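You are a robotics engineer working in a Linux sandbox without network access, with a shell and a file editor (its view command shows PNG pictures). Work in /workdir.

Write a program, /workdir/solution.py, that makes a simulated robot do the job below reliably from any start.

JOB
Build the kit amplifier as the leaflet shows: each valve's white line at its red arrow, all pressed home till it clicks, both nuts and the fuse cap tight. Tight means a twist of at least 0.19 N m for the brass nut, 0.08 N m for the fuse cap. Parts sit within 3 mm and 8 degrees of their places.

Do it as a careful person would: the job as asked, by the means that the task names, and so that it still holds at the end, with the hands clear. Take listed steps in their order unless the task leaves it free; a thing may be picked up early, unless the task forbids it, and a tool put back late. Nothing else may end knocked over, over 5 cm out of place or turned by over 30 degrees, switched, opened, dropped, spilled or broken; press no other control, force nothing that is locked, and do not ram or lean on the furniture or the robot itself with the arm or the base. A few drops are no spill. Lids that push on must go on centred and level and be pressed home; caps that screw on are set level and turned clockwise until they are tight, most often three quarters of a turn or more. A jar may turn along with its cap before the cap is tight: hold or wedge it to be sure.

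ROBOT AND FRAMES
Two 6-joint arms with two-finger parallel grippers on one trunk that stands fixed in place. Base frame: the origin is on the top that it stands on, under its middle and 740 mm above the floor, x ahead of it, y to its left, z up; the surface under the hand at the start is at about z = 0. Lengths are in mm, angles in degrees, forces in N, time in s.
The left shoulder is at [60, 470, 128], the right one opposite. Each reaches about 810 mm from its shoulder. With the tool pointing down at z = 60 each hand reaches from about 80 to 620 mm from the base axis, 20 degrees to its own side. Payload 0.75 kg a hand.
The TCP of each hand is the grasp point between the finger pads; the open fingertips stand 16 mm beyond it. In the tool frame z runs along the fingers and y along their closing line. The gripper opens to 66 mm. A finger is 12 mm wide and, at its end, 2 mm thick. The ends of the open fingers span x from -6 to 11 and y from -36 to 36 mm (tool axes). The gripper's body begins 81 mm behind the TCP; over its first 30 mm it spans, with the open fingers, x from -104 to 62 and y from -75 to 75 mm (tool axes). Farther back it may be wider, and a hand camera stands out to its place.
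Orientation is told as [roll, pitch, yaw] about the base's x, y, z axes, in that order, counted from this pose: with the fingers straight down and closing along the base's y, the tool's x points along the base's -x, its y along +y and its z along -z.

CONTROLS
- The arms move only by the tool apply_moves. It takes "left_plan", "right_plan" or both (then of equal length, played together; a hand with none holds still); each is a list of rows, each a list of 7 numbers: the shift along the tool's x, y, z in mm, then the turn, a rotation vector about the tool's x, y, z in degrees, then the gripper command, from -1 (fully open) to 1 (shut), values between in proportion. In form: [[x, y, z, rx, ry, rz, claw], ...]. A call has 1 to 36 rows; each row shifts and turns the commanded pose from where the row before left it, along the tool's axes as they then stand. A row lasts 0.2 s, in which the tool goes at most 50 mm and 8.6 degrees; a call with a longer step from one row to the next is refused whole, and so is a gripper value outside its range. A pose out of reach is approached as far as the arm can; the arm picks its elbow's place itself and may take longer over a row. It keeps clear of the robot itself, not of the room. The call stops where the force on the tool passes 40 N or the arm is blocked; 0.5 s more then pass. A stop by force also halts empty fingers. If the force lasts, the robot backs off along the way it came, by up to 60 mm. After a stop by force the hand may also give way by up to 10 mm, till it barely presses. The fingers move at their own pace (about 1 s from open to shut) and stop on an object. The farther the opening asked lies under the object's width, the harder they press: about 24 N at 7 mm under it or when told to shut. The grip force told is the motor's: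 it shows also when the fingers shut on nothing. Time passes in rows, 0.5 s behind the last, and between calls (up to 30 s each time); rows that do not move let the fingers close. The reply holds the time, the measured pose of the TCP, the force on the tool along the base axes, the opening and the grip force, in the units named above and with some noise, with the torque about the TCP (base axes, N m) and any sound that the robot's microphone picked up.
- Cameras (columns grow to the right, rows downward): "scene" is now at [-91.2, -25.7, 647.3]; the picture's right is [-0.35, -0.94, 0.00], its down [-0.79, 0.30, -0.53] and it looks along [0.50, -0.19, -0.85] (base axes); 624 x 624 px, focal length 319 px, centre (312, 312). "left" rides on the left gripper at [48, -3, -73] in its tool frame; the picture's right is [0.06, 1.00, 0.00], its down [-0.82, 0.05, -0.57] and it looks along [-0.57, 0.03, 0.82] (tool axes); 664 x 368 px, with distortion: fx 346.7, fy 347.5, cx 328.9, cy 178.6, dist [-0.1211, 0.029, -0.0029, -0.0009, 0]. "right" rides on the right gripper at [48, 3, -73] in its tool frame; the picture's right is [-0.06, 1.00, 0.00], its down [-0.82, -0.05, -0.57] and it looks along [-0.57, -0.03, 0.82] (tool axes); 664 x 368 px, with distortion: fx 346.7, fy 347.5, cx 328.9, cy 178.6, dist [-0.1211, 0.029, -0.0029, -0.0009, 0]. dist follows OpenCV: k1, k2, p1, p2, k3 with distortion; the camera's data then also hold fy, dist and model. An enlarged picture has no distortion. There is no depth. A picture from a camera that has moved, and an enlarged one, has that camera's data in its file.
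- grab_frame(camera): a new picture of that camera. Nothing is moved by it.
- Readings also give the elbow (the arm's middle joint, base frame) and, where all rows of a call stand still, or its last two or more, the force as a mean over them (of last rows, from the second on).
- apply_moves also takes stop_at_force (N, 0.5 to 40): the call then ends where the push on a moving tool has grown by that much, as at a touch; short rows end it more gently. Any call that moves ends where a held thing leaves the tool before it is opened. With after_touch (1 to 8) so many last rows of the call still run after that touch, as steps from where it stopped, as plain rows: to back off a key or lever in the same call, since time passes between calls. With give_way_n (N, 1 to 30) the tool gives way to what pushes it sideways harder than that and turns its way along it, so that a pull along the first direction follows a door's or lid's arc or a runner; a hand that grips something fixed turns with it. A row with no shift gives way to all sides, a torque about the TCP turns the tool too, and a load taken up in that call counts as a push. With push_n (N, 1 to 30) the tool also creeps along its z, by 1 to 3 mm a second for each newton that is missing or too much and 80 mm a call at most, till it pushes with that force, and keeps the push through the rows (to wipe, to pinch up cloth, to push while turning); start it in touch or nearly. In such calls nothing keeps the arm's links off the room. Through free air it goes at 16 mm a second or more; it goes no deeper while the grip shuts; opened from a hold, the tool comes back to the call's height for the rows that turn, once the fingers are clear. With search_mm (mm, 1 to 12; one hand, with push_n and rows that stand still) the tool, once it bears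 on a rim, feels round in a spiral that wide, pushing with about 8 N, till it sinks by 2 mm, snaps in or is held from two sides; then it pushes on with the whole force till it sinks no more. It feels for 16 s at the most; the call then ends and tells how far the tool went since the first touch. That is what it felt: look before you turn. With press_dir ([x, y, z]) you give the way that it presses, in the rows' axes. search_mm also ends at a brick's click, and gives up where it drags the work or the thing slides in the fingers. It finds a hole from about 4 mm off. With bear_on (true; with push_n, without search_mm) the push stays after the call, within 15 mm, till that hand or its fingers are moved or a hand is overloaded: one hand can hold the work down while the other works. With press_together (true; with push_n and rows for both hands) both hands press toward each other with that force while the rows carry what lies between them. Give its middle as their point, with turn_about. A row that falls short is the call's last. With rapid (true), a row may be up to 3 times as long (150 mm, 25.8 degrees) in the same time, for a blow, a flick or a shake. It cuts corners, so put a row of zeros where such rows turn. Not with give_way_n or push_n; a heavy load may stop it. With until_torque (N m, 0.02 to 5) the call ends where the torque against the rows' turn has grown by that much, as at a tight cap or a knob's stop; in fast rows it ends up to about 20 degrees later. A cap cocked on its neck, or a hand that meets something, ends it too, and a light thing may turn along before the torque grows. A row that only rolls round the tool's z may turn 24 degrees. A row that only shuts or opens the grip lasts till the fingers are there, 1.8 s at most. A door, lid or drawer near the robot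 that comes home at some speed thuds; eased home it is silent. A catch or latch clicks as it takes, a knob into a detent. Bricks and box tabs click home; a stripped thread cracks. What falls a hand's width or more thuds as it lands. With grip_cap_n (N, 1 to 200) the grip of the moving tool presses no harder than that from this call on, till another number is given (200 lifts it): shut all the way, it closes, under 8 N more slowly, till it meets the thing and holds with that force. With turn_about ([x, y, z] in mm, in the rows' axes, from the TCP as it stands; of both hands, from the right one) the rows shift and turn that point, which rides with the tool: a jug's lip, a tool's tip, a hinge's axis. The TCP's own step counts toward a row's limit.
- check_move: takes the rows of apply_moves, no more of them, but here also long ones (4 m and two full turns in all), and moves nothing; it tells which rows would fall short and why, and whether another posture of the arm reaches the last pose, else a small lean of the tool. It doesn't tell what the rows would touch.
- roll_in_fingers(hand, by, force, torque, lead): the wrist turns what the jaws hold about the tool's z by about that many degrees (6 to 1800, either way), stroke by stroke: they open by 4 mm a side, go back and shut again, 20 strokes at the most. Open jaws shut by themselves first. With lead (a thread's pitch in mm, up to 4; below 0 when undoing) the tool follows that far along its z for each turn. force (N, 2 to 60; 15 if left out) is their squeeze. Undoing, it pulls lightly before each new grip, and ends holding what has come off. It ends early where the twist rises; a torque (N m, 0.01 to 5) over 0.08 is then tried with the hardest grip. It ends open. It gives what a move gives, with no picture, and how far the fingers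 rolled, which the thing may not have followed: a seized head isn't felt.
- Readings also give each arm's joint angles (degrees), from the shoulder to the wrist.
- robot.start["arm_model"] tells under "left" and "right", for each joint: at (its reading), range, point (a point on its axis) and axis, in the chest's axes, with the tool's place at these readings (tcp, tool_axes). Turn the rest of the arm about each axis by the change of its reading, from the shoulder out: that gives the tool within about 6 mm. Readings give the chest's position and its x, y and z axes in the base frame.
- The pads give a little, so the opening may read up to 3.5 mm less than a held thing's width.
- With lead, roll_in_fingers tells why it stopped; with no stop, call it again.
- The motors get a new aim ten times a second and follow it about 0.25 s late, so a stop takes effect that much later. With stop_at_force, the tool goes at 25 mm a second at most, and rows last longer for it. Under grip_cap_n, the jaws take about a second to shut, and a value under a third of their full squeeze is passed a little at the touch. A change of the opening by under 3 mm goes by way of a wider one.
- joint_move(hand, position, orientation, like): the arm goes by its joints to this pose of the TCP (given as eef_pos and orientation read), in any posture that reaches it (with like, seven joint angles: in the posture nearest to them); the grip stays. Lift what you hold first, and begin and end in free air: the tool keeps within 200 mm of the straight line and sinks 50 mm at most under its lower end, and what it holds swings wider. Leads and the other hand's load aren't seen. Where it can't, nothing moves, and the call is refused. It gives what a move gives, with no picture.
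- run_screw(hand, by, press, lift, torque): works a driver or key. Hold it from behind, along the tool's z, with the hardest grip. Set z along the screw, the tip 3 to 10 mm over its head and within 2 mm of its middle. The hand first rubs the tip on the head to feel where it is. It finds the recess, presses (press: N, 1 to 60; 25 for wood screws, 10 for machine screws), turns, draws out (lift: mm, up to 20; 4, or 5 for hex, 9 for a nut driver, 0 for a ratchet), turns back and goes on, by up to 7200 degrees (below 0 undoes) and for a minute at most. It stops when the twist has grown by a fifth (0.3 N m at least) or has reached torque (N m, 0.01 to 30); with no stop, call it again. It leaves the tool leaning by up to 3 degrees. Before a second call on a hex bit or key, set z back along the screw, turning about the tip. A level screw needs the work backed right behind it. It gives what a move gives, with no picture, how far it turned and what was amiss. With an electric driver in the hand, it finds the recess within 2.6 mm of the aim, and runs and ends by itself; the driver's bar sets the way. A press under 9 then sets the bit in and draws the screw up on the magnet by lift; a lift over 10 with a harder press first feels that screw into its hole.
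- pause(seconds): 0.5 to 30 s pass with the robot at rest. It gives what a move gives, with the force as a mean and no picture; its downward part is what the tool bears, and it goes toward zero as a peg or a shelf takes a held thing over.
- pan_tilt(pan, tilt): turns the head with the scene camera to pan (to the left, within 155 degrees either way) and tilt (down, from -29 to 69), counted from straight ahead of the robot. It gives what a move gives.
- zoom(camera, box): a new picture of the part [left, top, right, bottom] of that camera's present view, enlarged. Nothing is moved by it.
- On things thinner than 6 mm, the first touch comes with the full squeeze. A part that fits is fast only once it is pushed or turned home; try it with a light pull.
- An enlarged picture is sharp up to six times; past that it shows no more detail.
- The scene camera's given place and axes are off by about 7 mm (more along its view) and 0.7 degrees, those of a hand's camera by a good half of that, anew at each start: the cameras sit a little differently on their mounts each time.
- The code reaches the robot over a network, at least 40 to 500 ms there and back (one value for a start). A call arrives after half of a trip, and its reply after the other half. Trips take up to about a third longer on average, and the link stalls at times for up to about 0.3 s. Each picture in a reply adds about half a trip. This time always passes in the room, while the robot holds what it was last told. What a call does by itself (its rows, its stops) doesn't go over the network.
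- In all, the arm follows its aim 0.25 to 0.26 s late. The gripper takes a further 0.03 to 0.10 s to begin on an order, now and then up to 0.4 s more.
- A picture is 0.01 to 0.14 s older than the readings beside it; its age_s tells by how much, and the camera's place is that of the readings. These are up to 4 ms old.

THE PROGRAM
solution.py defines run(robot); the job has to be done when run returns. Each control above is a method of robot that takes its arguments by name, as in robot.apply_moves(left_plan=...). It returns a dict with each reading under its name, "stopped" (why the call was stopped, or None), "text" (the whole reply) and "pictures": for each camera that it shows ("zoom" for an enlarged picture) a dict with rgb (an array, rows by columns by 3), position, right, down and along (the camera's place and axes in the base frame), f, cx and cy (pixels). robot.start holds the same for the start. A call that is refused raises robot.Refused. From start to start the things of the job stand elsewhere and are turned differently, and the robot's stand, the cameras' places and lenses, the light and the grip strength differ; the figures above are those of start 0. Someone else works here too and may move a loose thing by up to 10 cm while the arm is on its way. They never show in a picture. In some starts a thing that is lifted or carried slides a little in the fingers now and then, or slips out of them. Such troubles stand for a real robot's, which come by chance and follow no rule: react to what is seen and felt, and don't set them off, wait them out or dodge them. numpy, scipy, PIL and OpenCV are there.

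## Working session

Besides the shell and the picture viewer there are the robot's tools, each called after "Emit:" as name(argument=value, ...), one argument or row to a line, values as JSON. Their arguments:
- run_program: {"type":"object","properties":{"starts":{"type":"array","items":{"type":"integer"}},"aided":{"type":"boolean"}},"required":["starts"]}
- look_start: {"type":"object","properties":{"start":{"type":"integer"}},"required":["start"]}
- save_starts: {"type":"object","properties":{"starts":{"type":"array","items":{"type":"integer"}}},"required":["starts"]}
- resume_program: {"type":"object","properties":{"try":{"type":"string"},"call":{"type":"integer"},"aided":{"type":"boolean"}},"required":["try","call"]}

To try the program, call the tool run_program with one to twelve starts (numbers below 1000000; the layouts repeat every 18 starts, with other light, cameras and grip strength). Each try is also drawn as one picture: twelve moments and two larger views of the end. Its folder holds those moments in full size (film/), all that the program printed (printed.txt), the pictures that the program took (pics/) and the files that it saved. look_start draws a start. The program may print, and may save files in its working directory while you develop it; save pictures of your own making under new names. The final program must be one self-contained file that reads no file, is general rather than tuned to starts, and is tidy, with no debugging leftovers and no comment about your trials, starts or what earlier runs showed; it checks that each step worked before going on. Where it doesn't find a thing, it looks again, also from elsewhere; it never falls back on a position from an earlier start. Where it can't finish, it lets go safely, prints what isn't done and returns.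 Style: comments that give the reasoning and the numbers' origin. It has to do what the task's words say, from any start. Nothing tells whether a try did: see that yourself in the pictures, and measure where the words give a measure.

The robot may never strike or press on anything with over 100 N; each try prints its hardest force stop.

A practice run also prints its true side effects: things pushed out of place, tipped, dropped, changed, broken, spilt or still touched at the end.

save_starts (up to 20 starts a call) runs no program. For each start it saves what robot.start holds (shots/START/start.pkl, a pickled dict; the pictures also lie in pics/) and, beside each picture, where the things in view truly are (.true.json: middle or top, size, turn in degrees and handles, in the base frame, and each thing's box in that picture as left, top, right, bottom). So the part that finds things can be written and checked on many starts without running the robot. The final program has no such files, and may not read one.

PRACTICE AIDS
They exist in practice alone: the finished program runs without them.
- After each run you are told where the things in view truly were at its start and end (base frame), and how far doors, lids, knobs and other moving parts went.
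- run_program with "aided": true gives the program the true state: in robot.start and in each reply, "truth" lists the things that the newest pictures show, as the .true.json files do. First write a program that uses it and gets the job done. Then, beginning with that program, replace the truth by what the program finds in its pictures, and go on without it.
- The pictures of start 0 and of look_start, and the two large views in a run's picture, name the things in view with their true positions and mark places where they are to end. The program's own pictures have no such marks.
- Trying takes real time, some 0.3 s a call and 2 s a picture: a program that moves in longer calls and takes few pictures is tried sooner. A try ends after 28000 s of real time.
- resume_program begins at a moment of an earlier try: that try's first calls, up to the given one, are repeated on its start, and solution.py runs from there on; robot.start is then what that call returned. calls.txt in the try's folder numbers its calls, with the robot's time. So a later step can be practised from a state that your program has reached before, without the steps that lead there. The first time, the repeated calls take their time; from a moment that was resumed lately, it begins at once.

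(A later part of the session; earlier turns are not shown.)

```bash
cd /workdir && cat src/35_parts* && cat src/38_finding*
```

```text
# ---------------------------------------------------------------------------------------------
# The parts. Each is round about its z axis, which runs from its foot to its top. A valve's white
# line faces its -y and a knob's pointer its +y, so that when seated they have the chassis's axes.
# ---------------------------------------------------------------------------------------------

class Kind:
    """What a kind of part looks like.

    profile: (radius, height) from the foot up. rings: the circles that show as edges.
    opaque: drums (radius, foot, top) that hide what is behind them.
    paints: bands (radius, height, radius, height) with their colour.
    dome: the profile of the mirror inside a valve's top.
    """

    def __init__(self, name, count, profile, rings, opaque, paints, dome=()):
        self.name, self.count, self.paints = name, count, paints
        self.profile = np.array(profile, float)
        self.radius, self.height = self.profile.max(0)
        self.middle, self.outlines = self.height / 2 * EZ, {}
        spacing = np.clip(self.height / 30, 1.5, 2.5)
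        self.opaque = [Solid(shift(z=foot + 0.2), top - foot - 0.4, r - 0.4)
                       for r, foot, top in opaque]
        self.rings = np.vstack([arc(0, 0, z, r, int(6.3 * r / spacing) + 2) for r, z in rings])
        sides, bends = [], []
        for line in filter(len, (profile, dome)):
            line = np.array([(0, line[0][1]), *line, (0, line[-1][1])], float)
            ways = unit(np.diff(line, axis=0))
            sides += [stroke((*a, 0), (*b, 0), int(length(b - a) / spacing + 0.7))[:, [0, 1, 3, 4]]
                      for a, b in zip(line, line[1:]) if b[1] > a[1]]
            for (r, z), below, above in zip(line[1:], ways, ways[1:]):
                if (r, z) not in rings and below[0] * above[1] > below[1] * above[0]:
                    rows = arc(0, 0, z, r, int(6.3 * r / spacing) + 2)
                    normals = [way[1] * unit(rows[:, :3] * (1, 1, 0)) - way[0] * EZ
                               for way in (below, above)]
                    bends.append(np.hstack([rows, *normals]))
        self.sides, self.bends = np.vstack(sides), np.vstack(bends + [np.zeros((0, 12))])
        self.points = np.vstack([arc(0, 0, z, np.interp(z, *self.profile.T[::-1]), 12)[:, :3]
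                                 for z in np.linspace(0, self.height, int(self.height / 7) + 2)])

    def outline(self, eye):
        """The edges seen from a point in the part's frame. Those from 2 degrees and a tenth of
        the distance away are as good, and the part is round, so each is worked out only once."""
        way = eye - self.middle
        key = round(heading((length(way[:2]), way[2])) / 2), round(10 * np.log(length(way)))
        if key not in self.outlines:
            self.outlines[key] = self.edges_from(
                self.middle + put(turn(1, -2 * key[0]), np.exp(key[1] / 10) * EX))
        return moved(turn(2, heading(way)), self.outlines[key])

    def edges_from(self, eye):
        sight = eye - self.bends[:, :3]
        grazed = (sight * self.bends[:, 6:9]).sum(1) * (sight * self.bends[:, 9:]).sum(1) < 0
        edges = [self.rings, self.bends[grazed, :6]]
        # A side is seen edge-on where its normal stands square to the line of sight.
        r, z, outward, upward = self.sides.T
        cosine = (r + outward / upward * (eye[2] - z)) / max(length(eye[:2]), 1e-6)
        for sign in (-1, 1):
            a = np.arctan2(eye[1], eye[0]) + sign * np.arccos(np.clip(cosine, -1, 1))
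            c, s = np.cos(a), np.sin(a)
            edges.append(np.stack([r * c, r * s, z, outward * c, outward * s, upward], 1)
                         [abs(cosine) < 0.97])
        edges = np.vstack(edges)
        # Foreshortened edges keep a fitting share of their samples, spread by the golden ratio.
        share = length(np.cross(edges[:, 3:], unit(eye - edges[:, :3])))
        return unhidden(edges[np.arange(len(edges)) * 0.618 % 1 < share], eye, self.opaque)

    def solid(self, pose):
        return Solid(pose, self.height, self.radius)

    def painted(self, eye):
        """For each paint, points of it that face the eye."""
        for (r0, z0, r1, z1), colour in self.paints:
            points = np.vstack([arc(0, 0, z0 + k * (z1 - z0), r0 + k * (r1 - r0), 24)[:, :3]
                                for k in (0.2, 0.5, 0.8)])
            normals = unit(points * (1, 1, 0)) * (z1 - z0) - EZ * (r1 - r0)
            # Seen at a slant, bare metal mirrors what is round it.
            facing = (unit(normals) * unit(eye - points)).sum(1) > (0.45 if colour is COPPER else 0.2)
            yield unhidden(points[facing], eye, self.opaque), colour


# A colour is a range of log(red / green), log(blue / green) and log(brightness), wide enough for
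# sun and shade and for the cameras' colour casts.
DARK = (-0.35, 0.4), (-0.5, 0.3), (0, 4.2)
SLATE = (-0.2, 0.1), (-0.1, 0.18), (3.2, 4.8)
WHITE = (-0.18, 0.16), (-0.18, 0.12), (4.3, 6)
CREAM = (-0.13, 0.12), (-0.24, 0.02), (4.85, 6)
PALE = (-0.18, 0.3), (-0.45, 0.12), (4.2, 6)
GOLD = (-0.05, 0.33), (-1.15, -0.6), (3.8, 5.6)
COPPER = (0.45, 0.8), (-1.25, -0.45), (3.4, 4.8)
RED = (0.8, 2), (-0.55, 0.3), (2.8, 4.8)
BRICK = (0.45, 2), (-0.4, 0.3), (2.8, 4.8)
BLUE = (-0.8, 0.1), (0.25, 0.8), (3.3, 5.1)
WOOD = (0.05, 0.32), (-0.5, -0.1), (4, 5.4)
PLAIN = SLATE, CREAM, GOLD, BLUE

TRANSFORMER = Kind("transformer", 2, [(27.5, 0), (27.5, 41.5), (25.5, 44)],
                   [(27.5, 0), (27.5, 7.8), (27.5, 14), (26.5, 43), (3.3, 44)], [(27.5, 0, 42)],
                   [((27.5, 16, 27.5, 40), DARK), ((24, 44, 6, 44), SLATE)])
NUT = Kind("brass nut", 2, [(7.8, 0), (7.8, 4), (12.5, 4), (12.5, 13)],
           [(12.5, 4), (12.5, 13), (3, 13)], [(12.5, 4, 13)], [((11.5, 13, 4, 13), GOLD), ((8.5, 4, 11.5, 4), GOLD)])
CAPACITOR = Kind("capacitor", 2, [(8, 0), (8, 8), (14, 8), (14, 58)],
                 [(14, 8), (14, 13.2), (14, 16.4), (14, 58), (11.5, 58)], [(14, 8, 58)],
                 [((14, 20, 14, 55), BLUE), ((10, 58, 1, 58), WHITE)])
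RECTIFIER = Kind("rectifier valve", 1,
                 [(9.3, 0), (9.3, 10), (16, 10), (16, 28.5), (13.5, 28.5), (18.3, 63), (13, 82),
                  (12.7, 94), (10, 98), (3, 102)],
                 [(16, 10), (16, 28.5), (11.6, 38), (11.6, 81.5), (11, 92.5)],
                 [(16, 10, 28.5), (6, 38, 81), (11.6, 81, 82), (11, 92.5, 95.5), (8, 95, 98)],
                 [((16, 12, 16, 27), BRICK)],
                 [(11, 92.5), (9.8, 96), (3.5, 99)])
POWER_VALVE = Kind("power valve", 2,
                   [(9.3, 0), (9.3, 10), (16, 10), (16, 28.3), (14.6, 28.3), (14.6, 83), (12.5, 90),
                    (4, 95)],
                   [(16, 10), (16, 28.3), (11.9, 37), (11.9, 76.3), (11.2, 85.5)],
                   [(16, 10, 28.3), (6, 37, 76), (11.9, 75.8, 76.8), (11.2, 85.5, 88), (8, 88, 91)],
                   [((16, 12, 16, 27), DARK)],
                   [(11.2, 85.5), (9, 89.5), (3, 92)])
SMALL_VALVE = Kind("small valve", 2,
                   [(5.6, 0), (5.6, 7), (10.3, 7), (10.4, 49), (7.5, 54.5), (2, 57)],
                   [(10.3, 7), (10.2, 12), (8.4, 18), (8.4, 44.7), (8.2, 46.8)],
                   [(10.2, 7, 12), (4.5, 18, 44), (8.4, 44.2, 45.2), (8.2, 46.8, 50), (6, 50, 52.5)],
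                   [((10.2, 7.5, 10.2, 11.5), DARK)],
                   [(8.2, 46.8), (7.4, 50.5), (2, 53.7)])
SHIELD = Kind("valve shield", 2, [(14.1, 0), (14.1, 48)],
              [(14.1, 0), (14.1, 10.5), (14.1, 37.7), (14.1, 48), (12, 48)], [(14.1, 0, 48)],
              [((14.1, 12, 14.1, 47), COPPER), ((14.1, 48, 12, 48), COPPER)])
FUSE = Kind("fuse", 1, [(3.1, 0), (3.1, 32)], [(3.1, 26.3), (3.1, 32), (3.1, 5.5), (3.1, 0)], [(3.1, 0, 32)],
            [((3, 15, 3, 26), WHITE)])
FUSE_CAP = Kind("fuse cap", 1, [(11, 0), (11, 30)], [(11, 0), (11, 30)], [(11, 0, 30)],
                [((11, 3, 11, 27), DARK), ((10, 30, 1, 30), SLATE)])
JEWEL = Kind("lamp lens", 1, [(9, 0), (9, 11), (4, 17)], [(9, 0), (9, 11)], [(9, 0, 11), (6, 11, 14)],
             [((8.5, 11.5, 4, 17), RED), ((9, 1, 9, 10), RED)])
KNOB = Kind("pointer knob", 2, [(14, 0), (13.3, 16.5), (11.5, 18.7)], [(14, 0), (12.5, 17.7)],
            [(13.4, 0, 17)], [((11, 18.7, 2, 18.7), CREAM), ((14, 1, 13.4, 16), PALE)])
KINDS = [TRANSFORMER, NUT, CAPACITOR, RECTIFIER, SMALL_VALVE, SHIELD, POWER_VALVE, FUSE, FUSE_CAP,
         JEWEL, KNOB]


# ---------------------------------------------------------------------------------------------
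# Finding things in a picture
# ---------------------------------------------------------------------------------------------

def seen_outline(shape, solids=()):
    """A shape's outline as Fit asks for it, less what the solids hide."""
    def outline(view, pose):
        rows = shape.outline(put(inverse(pose), view.eye))
        shown = unhidden(np.column_stack([put(pose, rows[:, :3]), rows]), view.eye, solids)
        return shown[:, 3:]
    return outline


def table_spots(view, zone, spacing, height=0.0):
    """Points of a grid over a zone (x, x, y, y) whose surroundings the view shows."""
    x, y = np.meshgrid(*[np.arange(low + spacing / 2, high + spacing / 2, spacing)
                         for low, high in (zone[:2], zone[2:])])
    spots = np.stack([x.ravel(), y.ravel(), 0 * x.ravel() + height], 1)
    around = spots[:, None] + arc(0, 0, 0, 0.4 * spacing, 6)[:, :3]
    return spots[view.shows(view.project(around)).any(1)]


def matches(edges, shape, attitudes, zone, spacing, least):
    """Poses of a shape that score at least so much, the best first.

    An attitude is a pose but for its place on the table. Perspective changes the outline little
    within a cell of the grid, so there it is only slid about.
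    """
    view, found = edges.view, []
    cells = table_spots(view, zone, spacing, put(attitudes[0], shape.middle)[2])
    cells = [cell for cell in cells if edges.busy(cell, 0.6 * spacing + shape.middle[2])]
    for attitude in attitudes:
        middle = put(attitude, shape.middle)
        for cell in cells:
            spot = np.array([*cell[:2], middle[2]])
            pose = shift(*(spot - middle)) @ attitude
            outline = shape.outline(put(inverse(pose), view.eye))
            score, offset = edges.best(moved(pose, outline[::len(outline) // 150 + 1]), 0.62 * spacing * view.scale(spot))
            if score > least:
                there = view.on_level(view.project(spot) + offset, middle[2])
                found.append((score, shift(*(there - spot)) @ pose))
    return [pose for _, pose in sorted(found, key=lambda entry: -entry[0])]


def distinct(poses, shape, count, apart, turned=180):
    """The first so many poses, less each that is much like one before it."""
    kept, middles, axes = [], np.zeros((0, 3)), np.zeros((0, 3))
    for pose in poses:
        middle = put(pose, shape.middle)
        alike = (length(middles - middle) < apart) & (axes @ pose[:3, 2] >= np.cos(np.radians(turned)))
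        if len(kept) < count and not alike.any():
            kept.append(pose)
            middles, axes = np.vstack([middles, middle]), np.vstack([axes, pose[:3, 2]])
    return kept


def likeness(views, shape, pose, solids=()):
    """How well the views show a shape at a pose: 0.5 to 0.9 if it is there, else under 0.45.

    That is its edges' mean score, less up to 0.4 for wrong colours. A glimpse counts less.
    """
    scores, misses = [], [0.0]
    for view in views:
        scores.append(agreement(view, moved(pose, seen_outline(shape, solids)(view, pose))))
        for points, colour in shape.painted(put(inverse(pose), view.eye)):
            pixels = view.project(unhidden(put(pose, points), view.eye, solids))
            pixels = pixels[view.shows(pixels)]
            if len(pixels) > 3:
                red, green, blue = np.log(view.sample(pixels, view.rgb) + 6.0).T
                tints = np.stack([red - green, blue - green, (red + green + blue) / 3], 1)
                off = abs(tints - np.clip(tints, *np.transpose(colour))) @ (1.5, 1.5, 0.4)
                misses.append(np.percentile(off, 40))
                if colour in PLAIN:
                    misses.append(max(np.median(view.sample(pixels, view.slopes)) - 3, 0) / 15)
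    scores = np.concatenate(scores)
    whole = len(shape.outline(put(inverse(pose), views[0].eye)))
    return scores.sum() / max(len(scores), 0.4 * whole, 25) - min(sum(misses), 0.4)


def find_furniture(views, shape, yaws, zone, others):
    """The pose of a large thing that stands flat, not where the others do; None if there is none."""
    def best(guesses):
        poses = [Fit(views, seen_outline(shape), guess, (8, 8, 0.01, 0.01, 0.01, 5), (8, 5, 3, 2)).pose
                 for guess in guesses]
        return max(((likeness(views, shape, pose), pose) for pose in poses), key=lambda entry: entry[0])

    edges = EdgeMap(views[0].without(others), max(3 * views[0].scale(300 * EX), 1.5))
    spacing = 100 - 0.5 * shape.middle[2]  # A tall thing's outline changes sooner with its place.
    guesses = matches(edges, shape, [turn(2, yaw) for yaw in yaws], zone, spacing, 0.03)[:20]
    if guesses:
        # Lines that run side by side can hold a fit in the wrong place, so it is shaken once.
        pose = best(guesses)[1]
        score, pose = best([pose @ shift(x) @ turn(2, yaw) for x in (-6, 0, 6) for yaw in (-3, 0, 3)])
        if score > 0.55:
            return pose
    return None


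def table_end(view):
    """The y at which the table's wood ends on the right, or goes out of sight. The wood has
    log(red / blue) over 0.4, walls under 0.15."""
    x, y = np.meshgrid(np.arange(250, 660, 10), np.arange(-560, -900, -3))
    pixels = view.project(np.stack([x, y, 0 * x], -1))
    red, _, blue = np.log(view.sample(pixels, view.rgb) + 6.0).T
    wooden = ((red - blue > 0.27).T & view.shows(pixels)).sum(1) > 5
    return min(y[wooden, 0], default=0)


def rested(kind, pose, eye, supports):
    """One picture tells distance poorly: slides a pose along the line of sight till it lies as
    low as it can without sinking into anything."""
    sight = unit(put(pose, kind.middle) - eye)
    poses = np.array([shift(*(far * sight)) @ pose for far in np.arange(-30, 30, 0.5)])
    sunk = np.maximum(-clearances(supports, poses, kind.points), 0)
    return poses[(poses[:, 2, 3] + 3 * sunk + 100 * (sunk > 4)).argmin()]


def tipped(kind):
    """Attitudes of a part that has fallen: flat, propped on something, or on its head."""
    attitudes = [turn(2, yaw) @ turn(1, tilt) for tilt in ((90, 65) if kind.height > 50 else (90,))
                 for yaw in np.arange(0, 360, 10 if kind.height > 30 else 20)]
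    if kind in (TRANSFORMER, NUT, CAPACITOR, FUSE_CAP, KNOB):
        attitudes.append(turn(1, 180))
    return [lifted(pose, -put(pose, kind.points)[:, 2].min()) for pose in attitudes]


class Part:
    """A part, where it is, and whether its line or pointer is known to follow that pose."""

    def __init__(self, kind, pose, score=0.0):
        self.kind, self.pose, self.score = kind, pose, score
        self.marked = self.laid_out = self.strained = self.clicked = self.reseated = False
        self.place, self.seat, self.turned = None, None, 0.0

    @property
    def centre(self):
        return put(self.pose, self.kind.middle)

    @property
    def solid(self):
        return self.kind.solid(self.pose)

    @property
    def upright(self):
        return lean(self.pose) < 12

    def overlaps(self, other):
        return any(b.solid.gap(put(a.pose, a.kind.points * (0.5, 0.5, 1)))[12:-12].min() < -1
                   for a, b in ((self, other), (other, self)))


# How far a rough match may be off, along and about the part's own axes.
STANDING, FALLEN = (4, 4, 0.01, 0.01, 0.01, 0.01), (6, 6, 6, 8, 8, 0.01)


def in_the_way(solids, view, kind, pose):
    """The solids that may hide some of a part."""
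    middle = put(pose, kind.middle)
    return [solid for solid in solids if solid.gap([middle])[0] > 0
            and (solid.low < np.maximum(middle + kind.height, view.eye)).all()
            and (solid.high > np.minimum(middle - kind.height, view.eye)).all()]


def sighting(views, kind, pose, spread, solids):
    """A part fitted to the views from a rough pose, and scored."""
    hiding = in_the_way(solids, views[0], kind, pose)
    reaches = max(views[0].scale(pose[:3, 3]) / 1.7, 1) * np.array([4, 3, 2, 2])
    pose = Fit(views, seen_outline(kind, hiding), pose, spread, reaches).pose
    return Part(kind, pose, likeness(views, kind, pose, hiding))


def recognised(view, kind, pose, spread, solids, reach):
    """A part that should be within reach mm of a pose, fitted from there and from the best match."""
    middle, scale = put(pose, kind.middle), view.scale(put(pose, kind.middle))
    outline = seen_outline(kind, in_the_way(solids, view, kind, pose))(view, pose)
    guesses = [pose]
    if len(outline):
        offset = EdgeMap(view, 0.8 * scale).best(moved(pose, outline), reach * scale)[1]
        guesses.append(shift(*(view.on_level(view.project(middle) + offset, middle[2]) - middle)) @ pose)
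    return max((sighting([view], kind, guess, spread, solids) for guess in guesses),
               key=lambda part: part.score)


def regripped(view, kind, pose, pads, spread, solids):
    """Fits of a held part that has slid down, or tipped about the pads' x or y, each with what it
    has to score more than an unmoved fit to be believed."""
    scale, tall, hold = view.scale(put(pose, kind.middle)), kind.height > 40, inverse(pads) @ pose
    edges, guesses = EdgeMap(view, 0.8 * scale), []
    for slide, swing, roll in itertools.product(range(-3, 19, 3), range(-12, 13, 3 if tall else 12),
                                                (-4, 0, 4) if tall else (0,)):
        guess = lifted(pads, -slide) @ turn(1, swing) @ turn(0, roll) @ hold
        outline, middle = moved(guess, kind.outline(put(inverse(guess), view.eye))), put(guess, kind.middle)
        outline = outline[view.shows(view.project(outline[:, :3]))]
        if len(outline) > 10:
            score, offset = edges.best(outline, 2 * scale)
            aside = view.on_level(view.project(middle) + offset, middle[2]) - middle
            doubt = 0.08 + 0.004 * (abs(slide) + abs(swing) + abs(roll))
            guesses.append((score - doubt, doubt, shift(*aside) @ guess))
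    return [(sighting([view], kind, guess, spread, solids), doubt)
            for _, doubt, guess in sorted(guesses, key=lambda entry: -entry[0])[:8]]


def shaken(views, part, solids):
    """The best fit round about a fallen part's: its many like edges can hold a fit awry."""
    kind = part.kind
    for _ in range(2):
        about = part.pose @ shift(*kind.middle)
        shakes = np.vstack([np.diag([0, 0, 4, 6, 8, 0])[2:5] * sign for sign in (-1, 1)])
        part = max([part] + [sighting(views, kind, about @ twist(x) @ shift(*-kind.middle), FALLEN,
                                      solids) for x in shakes], key=lambda part: part.score)
    return part


def find_parts(views, wanted, zone, supports, racks, known, level=0.0):
    """The parts that views show in a zone at a level, no more of a kind than wanted says.

    supports are the solids of the furniture, racks the racks with their poses, and known the
    parts that are accounted for. What stands clearly is taken first; the kinds that are still
    missing then are sought in every attitude, among the edges that nothing explains.
    """
    def standing(kind):
        poses = matches(edges, kind, [shift(z=level)], zone, spacing, 0.12)
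        holes = [pose @ shift(0, y, z) for rack, pose in racks
                 for y, _, z, kinds in rack.holes if kind in kinds]
        parts = [sighting(views, kind, pose, STANDING, solids())
                 for pose in distinct(poses, kind, 10, 3)]
        return [part for part in parts if clearances(supports, [part.pose], kind.points) > -6] + [
            sighting(views, kind, pose, STANDING, solids()) for pose in holes
            if zone[0] < pose[0, 3] < zone[1] and zone[2] < pose[1, 3] < zone[3]]

    def fallen(kind):
        poses = matches(edges, kind, [lifted(pose, level) for pose in tipped(kind)], zone,
                        2 * spacing, 0.05)
        parts = [sighting(views, kind, pose, FALLEN, solids()) for pose in distinct(poses, kind, 50, 6, 8)]
        for part in sorted(parts, key=lambda part: -part.score)[:5]:
            part = shaken(views, part, solids())
            if len(views) == 1:
                part.pose = rested(kind, part.pose, view.eye, supports)
            if clearances(supports, [part.pose], kind.points) > -4:
                yield part

    def merit(part):
        """Squat parts seldom fall over, and their few edges fit in many places. A part that
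        neither stands nor lies needs something to lean on."""
        kind = part.kind
        doubt = 0.35 if kind is FUSE else 0.25 if kind.height < 50 else 0
        if 12 < abs(lean(part.pose) - 90) < 78:
            middle = put(part.pose, kind.points[abs(kind.points[:, 2] / kind.height - 0.6) < 0.3])
            doubt += 0.15 * (min(solid.gap(middle).min() for solid in solids()) > 4)
        return part.score - doubt * (not part.upright)

    def take(parts, least):
        for part in sorted(parts, key=merit, reverse=True):
            kind = part.kind
            if (merit(part) > least and kind in missing()
                    and not any(part.overlaps(other) for other in known + found)):
                # Edges that a part just taken explains or hides no longer count for this one.
                hiding = in_the_way(solids(), view, kind, part.pose)
                part.score = min(part.score, likeness(views, kind, part.pose, hiding) + 0.1)
                if merit(part) > least:
                    found.append(part)

    def missing():
        return [kind for kind in wanted if sum(part.kind is kind for part in found) < wanted[kind]]

    def solids():
        return supports + [part.solid for part in known + found]

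    view, found = views[0], []
    ground = view.on_level(view.centre, level)
    scale, spacing = view.scale(ground), min(length(ground - view.eye) / 14, 45)
    view = view.without([solid for solid in supports if solid.high[2] > level + 20])
    edges = EdgeMap(view, 1.1 * scale)
    take([part for kind in missing() for part in standing(kind)], 0.6)
    if missing():
        edges = EdgeMap(view.without([part.solid for part in known + found]), 1.5 * scale)
        take([part for kind in missing() for part in standing(kind)], 0.52)
        take([part for kind in missing() for part in (*standing(kind), *fallen(kind))], 0.42)
    return found


# A valve's white line runs up its base: the base's radius, and the heights between which to look.
BASES = {RECTIFIER: (16.2, 13, 26), POWER_VALVE: (16.2, 13, 26), SMALL_VALVE: (10.5, 8, 11.3)}
DEGREES = np.arange(360)


def ridges(view, rings, width):
    """For each degree round some rings, how much lighter it is than both its sides."""
    tone = np.median(view.sample(view.project(rings)).min(-1), 0)
    tone = np.mean([np.roll(tone, k) for k in range(-int(width / 4), int(width / 4) + 1)], 0)
    sides = np.roll(tone, int(width)), np.roll(tone, -int(width))
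    return tone - np.maximum(*sides), tone - np.minimum(*sides)


def peak(values, near, span):
    """The middle of the hump of some values by degree that lies within a span of a degree."""
    around = near + np.arange(-span, span + 1)
    values = np.nan_to_num(values[around % 360])
    weights = np.maximum(values - 0.4 * values.max(), 0) + 1e-9
    return weights @ around / weights.sum()


def line_contrast(view, kind, pose):
    """How clearly a white line of 2.2 mm shows at each degree round a valve; NaN where unseen."""
    radius, low, high = BASES[kind]
    rings = np.array([moved(pose, arc(0, 0, z, radius, 360, -0.5, 359.5))[:, :3]
                      for z in np.linspace(low, high, 5)])
    facing = heading(put(inverse(pose), view.eye))
    seen = (abs(wrap(DEGREES - facing)) < 58) & view.shows(view.project(rings)).all(0)
    return np.where(seen, ridges(view, rings, np.degrees(2.2 / radius))[0], np.nan)


def pointer_turn(view, pose):
    """How far a knob's black pointer lies from the +y of its pose; None if it doesn't show."""
    rings = np.array([moved(pose, arc(0, 0, KNOB.height, r, 360, -0.5, 359.5))[:, :3]
                      for r in np.linspace(6, 10, 5)])
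    darkness = -ridges(view, rings, 18)[1]
    return wrap(peak(darkness, darkness.argmax(), 15) - 90) if darkness.max() > 25 else None


def agreed_line(contrasts):
    """The degree at which all views that have it in sight show a line (None if there is none),
    and whether two of them do. The line's contrast is 40 and more, the grain's under 10."""
    nearby = np.fmax.reduce([np.roll(contrasts, k, 1) for k in range(-4, 5)]) + 0 * contrasts
    least = np.nan_to_num(np.fmin.reduce(nearby))
    best = least.argmax()
    if least[best] < 14:
        return None, False
    seeing = contrasts[np.isfinite(contrasts[:, best])]
    return np.mean([peak(view, best, 14) for view in seeing]), len(seeing) > 1
```

```bash
cd /workdir && cat src/40_arm* && cat src/50_room*
```

```text
# ---------------------------------------------------------------------------------------------
# The arms. Links and ranges are those of robot.start["arm_model"]; both arms are counted with
# the right arm's signs, and the joint that has no range is left out.
# ---------------------------------------------------------------------------------------------

UPPER_ARM, UPPER_ARM_BEND = np.hypot(60, 300), np.degrees(np.arctan2(60, 300))
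FOREARM, WRIST_TO_TCP, OPENING = 300.0, 199.7, 66.0
TOOL_DOWN = turn(1, 180)
# Kept a few degrees inside the true ranges, and clear of the straight elbow and wrist.
JOINT_LOW = np.array([-165, -95, 24, -150, 12, -170])
JOINT_HIGH = np.array([165, 66, 168, 150, 123, 170])


def links(shoulder, q):
    """Frames at the six joints (the axes are z, y, y, z, y, z) and at the TCP."""
    waist = shift(*shoulder) @ turn(2, q[0])
    upper = waist @ turn(1, q[1])
    elbow = upper @ shift(60, 0, 300) @ turn(1, q[2])
    forearm = elbow @ turn(2, q[3])
    wrist = forearm @ shift(z=FOREARM) @ turn(1, q[4])
    hand = wrist @ turn(2, q[5])
    return waist, upper, elbow, forearm, wrist, hand, hand @ shift(z=WRIST_TO_TCP)


def joints(shoulder, tools):
    """Joint angles for tool poses, elbow up; NaN where one is too far off."""
    wrist = tools[..., :3, 3] - WRIST_TO_TCP * tools[..., :3, 2] - shoulder
    cosine = (length(wrist) ** 2 - UPPER_ARM ** 2 - FOREARM ** 2) / (2 * UPPER_ARM * FOREARM)
    bend = np.arccos(np.where(abs(cosine) < 1, cosine, np.nan))
    waist = np.arctan2(wrist[..., 1], wrist[..., 0])
    upper = (np.arctan2(length(wrist[..., :2]), wrist[..., 2])
             - np.arctan2(FOREARM * np.sin(bend), UPPER_ARM + FOREARM * np.cos(bend)))
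    # The rows of the tool's axes, turned back by the waist and by the forearm's pitch.
    x, y, z = np.moveaxis(tools[..., :3, :3], -2, 0)
    c, s = np.cos(waist)[..., None], np.sin(waist)[..., None]
    x, y = c * x + s * y, c * y - s * x
    c, s = np.cos(upper + bend)[..., None], np.sin(upper + bend)[..., None]
    x, z = c * x - s * z, s * x + c * z
    q = [waist, upper, bend, np.arctan2(y[..., 2], x[..., 2]),
         np.arctan2(np.hypot(x[..., 2], y[..., 2]), z[..., 2]), np.arctan2(z[..., 1], -z[..., 0])]
    return np.degrees(np.stack(q, -1)) + (0, -UPPER_ARM_BEND, UPPER_ARM_BEND, 0, 0, 0)


def slack(q):
    """How far each joint hangs from its command, and how far its friction lets it trail.

    Both follow the levers of the links' weights; the factors are fitted to steps in free air.
    """
    a = np.radians([q[1] + UPPER_ARM_BEND, q[1] + q[2], q[3], q[4]])
    (upper, fore, roll, pitch), c = np.sin(a), np.cos(a)
    hand = fore * c[3] + c[1] * pitch * c[2]
    sag = (0, 1.1 * upper + 0.6 * fore + 0.1 * hand, 0.55 * fore + 0.1 * hand,
           -0.55 * fore * pitch * roll, 0.35 * (c[1] * pitch + fore * c[3] * c[2]), 0)
    band = 0.25, max(0.48 * (upper + fore + 0.67 * hand) - 0.05, 0.15), 0.45, 0.15, 0.1, 0.22
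    return np.array(sag), np.array(band)


class Calibration:
    """A Kalman filter for all that the readings get wrong.

    For each arm: six joint offsets, its camera's seat (a twist) and the give of its three
    pitch joints under their own weight. Then the scene camera's seat and the chassis's pose.
    Every picture of the chassis ties them together.
    """

    ARM = {"left": slice(0, 15), "right": slice(15, 30)}
    SEAT = {"left": slice(6, 12), "right": slice(21, 27), "scene": slice(30, 36)}
    CHASSIS = slice(36, 42)

    def __init__(self):
        arm = [1.5, 1.5, 1.5, 2.5, 2.5, 2.5] + [3] * 3 + [0.4] * 3 + [0.4] * 3
        self.x = np.zeros(42)
        self.covariance = np.diag(np.array(arm * 2 + [6, 6, 9] + [0.6] * 3 + [1] * 6) ** 2)
        self.anchor = np.eye(4)
        self.arms = {}

    def free_chassis(self, rough):
        """Forgets where the chassis was; it still stands flat on the table."""
        self.anchor = rough
        self.x[self.CHASSIS] = 0
        self.covariance[self.CHASSIS] = self.covariance[:, self.CHASSIS] = 0
        self.covariance[self.CHASSIS, self.CHASSIS] = np.diag(
            np.array([20, 20, 0.5, 0.03, 0.03, 4]) ** 2)

    def loosen_chassis(self):
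        """Allows for the chassis having slid by a millimetre or two."""
        self.covariance[self.CHASSIS, self.CHASSIS] += np.diag([1.5, 1.5, 0, 0, 0, 0.5]) ** 2

    def chassis(self, x=None):
        return self.anchor @ twist((self.x if x is None else x)[self.CHASSIS])

    def offsets(self, name, q, x=None):
        """True minus read joint angles. The give follows the lever of the links beyond."""
        own = (self.x if x is None else x)[self.ARM[name]]
        upper, fore, hand = np.sin(np.radians(np.cumsum(q[[1, 2, 4]]) + (UPPER_ARM_BEND, 0, 0)))
        return own[:6] + (0, own[12] * (upper + 0.6 * fore + 0.2 * hand),
                          own[13] * (fore + 0.3 * hand), 0, own[14] * hand, 0)

    def camera(self, view, x=None):
        x = self.x if x is None else x
        seat = twist(x[self.SEAT[view.camera]])
        if view.camera == "scene":
            return view.stated @ seat
        arm = self.arms[view.camera]
        q = view.joints + self.offsets(arm.name, view.joints, x)
        return links(arm.shoulder, q)[-1] @ arm.mount @ seat

    def apparent(self, view):
        """How the chassis's apparent pose in a view depends on the state, and its covariance."""
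        back = inverse(self.chassis()) @ self.camera(view)
        _, slopes = derivative(
            lambda x: untwist(back @ inverse(self.camera(view, x)) @ self.chassis(x)), self.x)
        # What no constant explains, about the camera: 0.25 mm and 0.05 degrees a picture.
        _, loose = derivative(lambda x: untwist(back @ twist(x) @ inverse(back)), np.zeros(6))
        noise = loose @ np.diag(np.array([0.25] * 3 + [0.05] * 3) ** 2) @ loose.T
        return slopes, noise, slopes @ self.covariance @ slopes.T + noise

    def learn(self, view, fit, slopes, noise):
        """Takes in a fit that was made with the expectation from apparent() as its prior."""
        expected = slopes @ self.covariance @ slopes.T + noise
        gain = self.covariance @ slopes.T @ np.linalg.inv(expected)
        seen, before = inverse(view.pose) @ fit.pose, self.x
        for _ in range(3):
            miss = untwist(inverse(self.chassis()) @ self.camera(view) @ seen)
            self.x = before + gain @ (miss + slopes @ (self.x - before))
        self.covariance = self.covariance - gain @ (expected - fit.covariance) @ gain.T
        if view.camera != "scene":
            # Load and posture change the offsets a little, so the filter never quite freezes.
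            first = self.ARM[view.camera].start
            self.covariance[range(first, first + 6), range(first, first + 6)] += 0.02 ** 2
        view.pose = self.chassis() @ inverse(seen)


def hand_pieces(width):
    """The gripper's convex pieces: two fingers, their two carriages and the body. Each is a pair
    of rectangles (x, x, y, y, z) in the tool frame."""
    tips, roots, carriages = ([(x0, x1, s * (width / 2 + y0), s * (width / 2 + y1), z) for s in (-1, 1)]
                              for x0, x1, y0, y1, z in
                              ((-6, 7, 0, 2.5, 16.5), (-27, 31, 2, 21, -45), (-23, 23, 3, 24, -75)))
    body = [(-26, 26, -76, 76, -75, -102), (26, 60, -13, 13, -68, -110),
            (-112, 30, -28, 28, -97, -140), (-36, 36, -36, 36, -140, -235)]
    return np.array([*zip(tips, roots), *zip(roots, carriages),
                     *[(box[:5], box[:4] + box[5:]) for box in body]], float)


def corners(piece):
    return piece[:, [[0, 2, 4], [0, 3, 4], [1, 3, 4], [1, 2, 4]]].reshape(-1, 3)


def surface(pieces, step):
    """Points all over some pieces of the gripper, no farther apart than the step."""
    points = []
    for a, b in pieces:
        for share in np.linspace(0, 1, int(abs(b[4] - a[4]) / step) + 2):
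            x0, x1, y0, y1, z = a + share * (b - a)
            x, y = np.meshgrid(np.linspace(x0, x1, int(abs(x1 - x0) / step) + 2),
                               np.linspace(y0, y1, int(abs(y1 - y0) / step) + 2))
            outer = (x == x0) | (x == x1) | (y == y0) | (y == y1) | (share == 0)
            points.append(np.stack([x, y, 0 * x + z], -1)[outer])
    return np.vstack(points)


def finger_points(width):
    pieces = hand_pieces(width)
    return np.vstack([surface(pieces[:2], 8), surface(pieces[2:4], 16)])


BODY_POINTS = surface(hand_pieces(0)[4:], 20)


class Arm:
    """One arm, moved by true poses of its TCP."""

    def __init__(self, robot, name, calibration):
        self.robot, self.name, self.calibration = robot, name, calibration
        calibration.arms[name] = self
        model = robot.start["arm_model"][name]
        self.shoulder = np.add(robot.start["chest position"], model["point"][1])
        self.signs = np.array([model["axis"][0][2], 1, 1] * 2)[[0, 1, 2, 3, 4, 3]]
        # All that was heard, and where the hand was when a latch gave way.
        self.sounds, self.pops = [], []
        self.read(robot.start)
        self.mount = inverse(self.stated) @ stated_pose(robot.start["pictures"][name])
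        self.command = self.stated
        self.synced = False
        self.extra, self.doubt = np.zeros((6, 2)), np.tile(np.diag([0.3, 0.1]) ** 2, (6, 1, 1))
        self.claw = -1.0
        # The part in the fingers, and its pose in the tool frame.
        self.load = self.hold = None

    def read(self, reply):
        self.reply = reply
        axes = Rotation.from_euler("xyz", reply[self.name + "_orientation"], degrees=True)
        self.stated = frame(axes.as_matrix(), reply[self.name + "_eef_pos"]) @ TOOL_DOWN
        self.q = self.joints_at(self.stated)
        self.width = reply[self.name + "_width"]
        self.sounds += [reply["heard"]] if "heard" in reply else []
        self.pops += [self.stated[:3, 3]] * (reply.get("heard") == "pop")
        return reply

    def joints_at(self, stated):
        """The joint readings are rounded to 0.1 degree, the pose is finer: use that if it can."""
        told = np.delete(self.reply[self.name + "_joint angles"], 2) * self.signs
        q = joints(self.shoulder, stated)
        return told + wrap(q - told) if q[2] > 20 else told

    def pose_at(self, q):
        return links(self.shoulder, q + self.calibration.offsets(self.name, q))[-1]

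    @property
    def pose(self):
        return self.pose_at(self.q)

    def solve(self, pose):
        """Joint readings that give a true pose; None out of reach."""
        q = joints(self.shoulder, pose)
        q = q - self.calibration.offsets(self.name, q - self.calibration.offsets(self.name, q))
        return q if (q > JOINT_LOW).all() and (q < JOINT_HIGH).all() else None

    def elbow_y(self, q):
        """How far to the right the arm sticks out: by its elbow (48 mm thick), or leaning back by
        the corner of its upper arm (35 mm)."""
        waist, upper = np.sin(np.radians(q[..., 0])), np.radians(q[..., 1])
        return self.shoulder[1] + np.minimum(
            UPPER_ARM * np.sin(upper + np.radians(UPPER_ARM_BEND)) * waist - 48,
            300 * np.sin(upper) * waist - 35)

    def reach(self, pose):
        q = self.solve(pose)
        if q is None:
            raise Trouble("out of reach")
        return q

    def play(self, commands):
        """Plays commanded joint angles, a row for each, split up where a row would be too long."""
        rows = []
        for q in commands:
            goal = links(self.shoulder, q)[-1]
            whole = untwist(inverse(self.command) @ goal)
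            only_rolls = abs(whole[:5]).max() < 0.02
            count = int(max(length(whole[:3]) / 48, length(whole[3:]) / (23.9 if only_rolls else 8.4))) + 1
            for left in range(count, 0, -1):
                step = untwist(inverse(self.command) @ goal) / left
                step[:5] *= not only_rolls
                self.command = self.command @ twist(step)
                rows.append([*map(float, step), float(self.claw)])
        for first in range(0, len(rows), 36):
            reply = self.send(rows[first:first + 36])
            if reply["stopped"]:
                break
        return reply

    def send(self, rows, **options):
        reply = self.read(self.robot.apply_moves(**{self.name + "_plan": rows}, **options))
        if reply["stopped"] or "out of reach" in reply["text"] or "push_n" in options:
            # After a stop or a guided move the robot's command is only roughly known.
            self.command, self.synced = self.stated, False
        return reply

    def sync(self):
        """joint_move takes an absolute pose, which makes the command known again. For free air."""
        if self.synced:
            return
        goal = links(self.shoulder, self.resting(self.q))[-1]
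        turns = Rotation.from_matrix((goal @ TOOL_DOWN)[:3, :3]).as_euler("xyz", degrees=True)
        try:
            self.read(self.robot.joint_move(
                hand=self.name, position=goal[:3, 3].tolist(), orientation=turns.tolist(),
                like=self.reply[self.name + "_joint angles"]))
            self.command, self.synced = goal, True
        except self.robot.Refused:
            pass

    def resting(self, q):
        """The command under which the joints stay at q."""
        return q - slack(q)[0] - self.extra[:, 0]

    def leading(self, path):
        """Commands for a run of joint angles, each just far enough ahead to make its joint slide."""
        ways = np.tanh(np.diff([self.q, *path], axis=0) / 0.06)
        return [self.resting(q) + (slack(q)[1] - self.extra[:, 1]) * way for q, way in zip(path, ways)]

    def permits(self, *poses):
        """Whether the robot would go through some poses; it keeps well off its own body."""
        path = [*map(self.solve, poses)]
        if any(q is None for q in path):
            return False
        self.sync()
        commands = self.leading([*np.linspace(self.q, path[0], 8)[1:], *path[1:]])
        goals = [self.command] + [links(self.shoulder, q)[-1] for q in commands]
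        rows = [[*map(float, untwist(inverse(a) @ b)), self.claw] for a, b in zip(goals, goals[1:])]
        return "short" not in self.robot.check_move(**{self.name + "_plan": rows})["text"]

    def follow(self, path, touching=False):
        """Runs along joint angles. The lead is taken back at the end, or the joints would creep on."""
        steps, commands = np.diff([self.q, *path], axis=0), self.leading(path)
        reply = self.play(commands + [commands[-1], self.resting(path[-1])])
        if reply["stopped"] and not touching:
            raise Trouble(reply["stopped"])
        if self.synced and not touching:
            self.learn(self.q - path[-1], np.tanh(steps[-1] / 0.06), abs(steps).sum())

    def wind(self, command):
        """Turns the hand clockwise to a command; returns the torque against that, in N m."""
        reply = self.play([command])
        if reply["stopped"]:
            raise Trouble(reply["stopped"])
        return -self.pose[:3, 2] @ reply[self.name + "_moment"]

    def learn(self, miss, way, travelled):
        """A Kalman filter for each joint: how much more it hangs and how much less it trails than
        slack() says. A joint lands within about 0.12 degree; its sag drifts as the arm travels."""
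        self.doubt[:, 0, 0] += min(0.001 * travelled, 0.05)
        self.doubt[:, 1, 1] += 0.0005
        slopes = np.stack([np.ones(6), way], 1) * (abs(way) > 0.8)[:, None]
        both = (self.doubt @ slopes[..., None])[..., 0]
        gain = both / ((both * slopes).sum(1) + 0.12 ** 2)[:, None]
        self.extra = np.clip(self.extra + gain * miss[:, None], (-3, -0.4), (3, 0.2))
        self.doubt -= gain[:, :, None] * both[:, None]

    def settle(self, goal, within, point=(0, 0, 0), way=EZ):
        """Nudges the joints till a point of the tool frame is so near to where the goal puts it.

        Errors along the way it will go on count less. The wrist joints jump by 0.3 degree when they
        break free, so they are left alone once the tool points right to 0.8 degree, and each try
        asks for less.
        """
        for nudges in range(8):
            miss = put(goal, point) - put(self.pose, point)
            askew = length(untwist(inverse(goal) @ self.pose)[3:]) > 0.8
            near = length(miss - 0.7 * (miss @ way) * way) < within + 0.12 * nudges
            if nudges == 7 or near and not askew:
                return
            if askew:
                self.follow([self.reach(goal)])
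            else:
                _, slopes = derivative(
                    lambda q: put(self.pose_at(np.r_[q, self.q[3:]]), point), self.q[:3])
                self.follow([self.q + np.r_[np.linalg.solve(slopes, miss), 0, 0, 0]])

    def dip(self, goal, point, above, below, within=0.5):
        """Lets a point of the tool frame down through where a goal puts it, from so far above to so
        far below, by the shoulder alone. Returns how far above that place it ends.

        Joints that move together get out of step by their friction, which throws the point a
        millimetre aside. One joint keeps to its arc, and drags nothing if it is held up.
        """
        q, target = self.reach(goal), put(goal, point)
        down = np.degrees(1 / length((target - self.shoulder)[:2])) * np.eye(6)[1]
        start = self.pose_at(q - above * down)
        self.line(start, 4, touching=True)
        self.settle(start, within, point, unit(put(start, point) - target))
        drop = put(self.pose, point)[2] - target[2] + below
        self.follow(np.linspace(self.q, self.q + drop * down, int(abs(drop) / 1.6) + 2)[1:], touching=True)
        return put(self.pose, point)[2] - target[2]

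    @property
    def give(self):
        """How far beyond a contact the tool is asked to go to press with 6 N. The shoulder yields
        a radian to 150 N m, so the arm is four times as stiff at half the reach."""
        return 6 * length((self.pose[:3, 3] - self.shoulder)[:2]) ** 2 / 150e3

    def nudge_down(self, depth):
        """Asks the shoulder alone for so many mm more, and half a degree for its friction; but for
        no more than it takes to press lightly."""
        reach = length((self.pose[:3, 3] - self.shoulder)[:2])
        down = min(np.degrees(depth / reach) + 0.5, np.degrees(self.give / reach)) * np.eye(6)[1]
        self.follow([self.q + share * down for share in (0.6, 0.8, 1)], touching=True)

    def undip(self, height):
        """Lifts the tool by the shoulder alone."""
        up = -np.degrees(height / length((self.pose[:3, 3] - self.shoulder)[:2])) * np.eye(6)[1]
        self.follow(np.linspace(self.q, self.q + up, int(height / 4) + 2)[1:], touching=True)

    def sweep(self, *stops):
        """Joint angles from here through the stops, one set for each row, slower at the end."""
        path, q = [], self.q
        for stop in stops:
            marks = [self.pose_at(q + (stop - q) * k / 4) for k in range(5)]
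            steps = np.array([untwist(inverse(a) @ b) for a, b in zip(marks, marks[1:])])
            count = int(4 * max(length(steps[:, :3]).max() / 40, length(steps[:, 3:]).max() / 7.5)) + 1
            path += [q + (stop - q) * (k + 1) / count for k in range(count)]
            q = stop
        before = path[-2] if len(path) > 1 else self.q
        return np.array(path[:-1] + [before + 0.7 * (q - before), q])

    def line(self, goal, step, touching=False):
        """Goes straight to a pose, by at most so many mm a row."""
        if not touching:
            self.sync()
        start = self.pose
        whole = untwist(inverse(start) @ goal)
        count = int(max(length(whole[:3]) / step, length(whole[3:]) / 6)) + 1
        self.follow([self.reach(between(start, goal, (k + 1) / count)) for k in range(count)], touching)

    def rise(self, height):
        """Lifts the command straight up from wherever a push has left it."""
        rows = int(height / 4) + 1
        self.command = lifted(self.command, height)
        return self.send([[*map(float, height / rows * self.stated[2, :3]), 0.0, 0.0, 0.0, self.claw]] * rows)

    def still(self, count):
        return [[0.0] * 6 + [self.claw]] * count

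    def press(self, force, rows=6, **options):
        """Pushes straight down, however the tool leans."""
        return self.send(self.still(rows), push_n=force, press_dir=(-self.pose[2, :3]).tolist(), **options)

    def set_opening(self, width):
        """The fingers follow during the next rows."""
        self.claw = float(np.clip(1 - 2 * width / OPENING, -1, 1))

    def jaws(self, width):
        self.set_opening(width)
        self.send(self.still(1))


# ---------------------------------------------------------------------------------------------
# Keeping clear of things
# ---------------------------------------------------------------------------------------------

AMPLE = 20.0


def clearances(solids, poses, points):
    """For each pose, how near its points come to the table or a solid (AMPLE at the most)."""
    poses = np.asarray(poses)
    placed = points @ poses[:, :3, :3].transpose(0, 2, 1) + poses[:, None, :3, 3]
    least = np.minimum(placed[..., 2].min(1), AMPLE)
    owner, placed = np.repeat(np.arange(len(poses)), len(points)), placed.reshape(-1, 3)
    low, high = placed.min(0) - AMPLE, placed.max(0) + AMPLE
    for solid in solids:
        if (solid.low < high).all() and (solid.high > low).all():
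            near = np.flatnonzero(placed[:, 2] < solid.high[2] + AMPLE)
            for axis in range(2):
                along = placed[near, axis]
                near = near[(along > solid.low[axis] - AMPLE) & (along < solid.high[axis] + AMPLE)]
            np.minimum.at(least, owner[near], solid.gap(placed[near]))
    return least


def route(arm, goal, solids, points, wall):
    """Joint angles to pass on the way to a tool pose: up, across and down, as low as is clear.

    It keeps 12 mm from the solids, though near its ends it need be no clearer than they are.
    Long ways pass over the tallest loose part (108 mm), in case one has been moved unseen.
    """
    def overhead(pose, level):
        """Raises the lowest point to a level. The hand leans about that point: toward the
        shoulder when it is too far off, away from it when the arm would fold too tightly."""
        lowest = min(put(pose, points), key=lambda point: point[2])
        stops, rise = [], level - lowest[2]
        axis = unit(np.cross(EZ, arm.shoulder - lowest))
        for step in np.diff(np.r_[0:rise:25, max(rise, 0)]):
            pose, lowest = lifted(pose, step), lowest + step * EZ
            for _ in range(20):
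                q = arm.solve(pose)
                if q is not None and q[2] > 30 and arm.elbow_y(q) > wall + 7:
                    stops.append(q)
                    break
                sense = -1.5 if joints(arm.shoulder, pose)[2] > 80 else 1
                pose = shift(*lowest) @ twist(np.r_[0, 0, 0, sense * axis]) @ shift(*-lowest) @ pose
        return stops

    def shortfall(stops):
        path = [arm.q]
        for a, b in zip([arm.q] + stops, stops):
            count = int(abs(b - a) @ (0.6, 0.6, 0.5, 0.3, 0.3, 0.12)) + 1
            path += [a + (b - a) * (k + 1) / count for k in range(count)]
        poses = np.array([arm.pose_at(q) for q in path])
        gaps = np.minimum(clearances(solids, poses, points), arm.elbow_y(np.array(path)) - wall + 6)
        away = length(poses[:, None, :3, 3] - poses[[0, -1], :3, 3])
        return (np.minimum((gaps[[0, -1]] - 1 + 0.05 * away).min(1), 12) - gaps).max()

    def detours(a, b):
        """Straight across; with the arm folded, which keeps it off the far things; or swerving."""
        yield []
        yield [q * (1, 0, 0, 0, 0, 1) + (0, -15, 95, 0, 95, 0) for q in (a, b)]
        for waist, roll in ((20, 0), (-20, 0), (0, 70), (0, -70), (40, 0), (-40, 0)):
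            yield [np.clip((a + b) / 2 + (waist, 0, 0, 0, 0, roll), JOINT_LOW, JOINT_HIGH)]

    @functools.cache
    def ways(level):
        ups, downs = overhead(start, level), overhead(goal, level)[::-1] + [end]
        return [ups + middle + downs for middle in detours([arm.q, *ups][-1], downs[0])]

    start, end, options = arm.pose, arm.reach(goal), []
    near = length(goal[:3, 3] - start[:3, 3]) < 70
    for detour in range(8):
        for level in (0, 90, 125, 170, 215, 280)[0 if near else 2:]:
            stops = ways(level)[detour]
            options.append((shortfall(stops), stops))
            if options[-1][0] <= 0.8 * detour:
                return stops
    missing, stops = min(options, key=lambda option: option[0])
    if missing > 8:
        raise Trouble("no clear way")
    return stops
```

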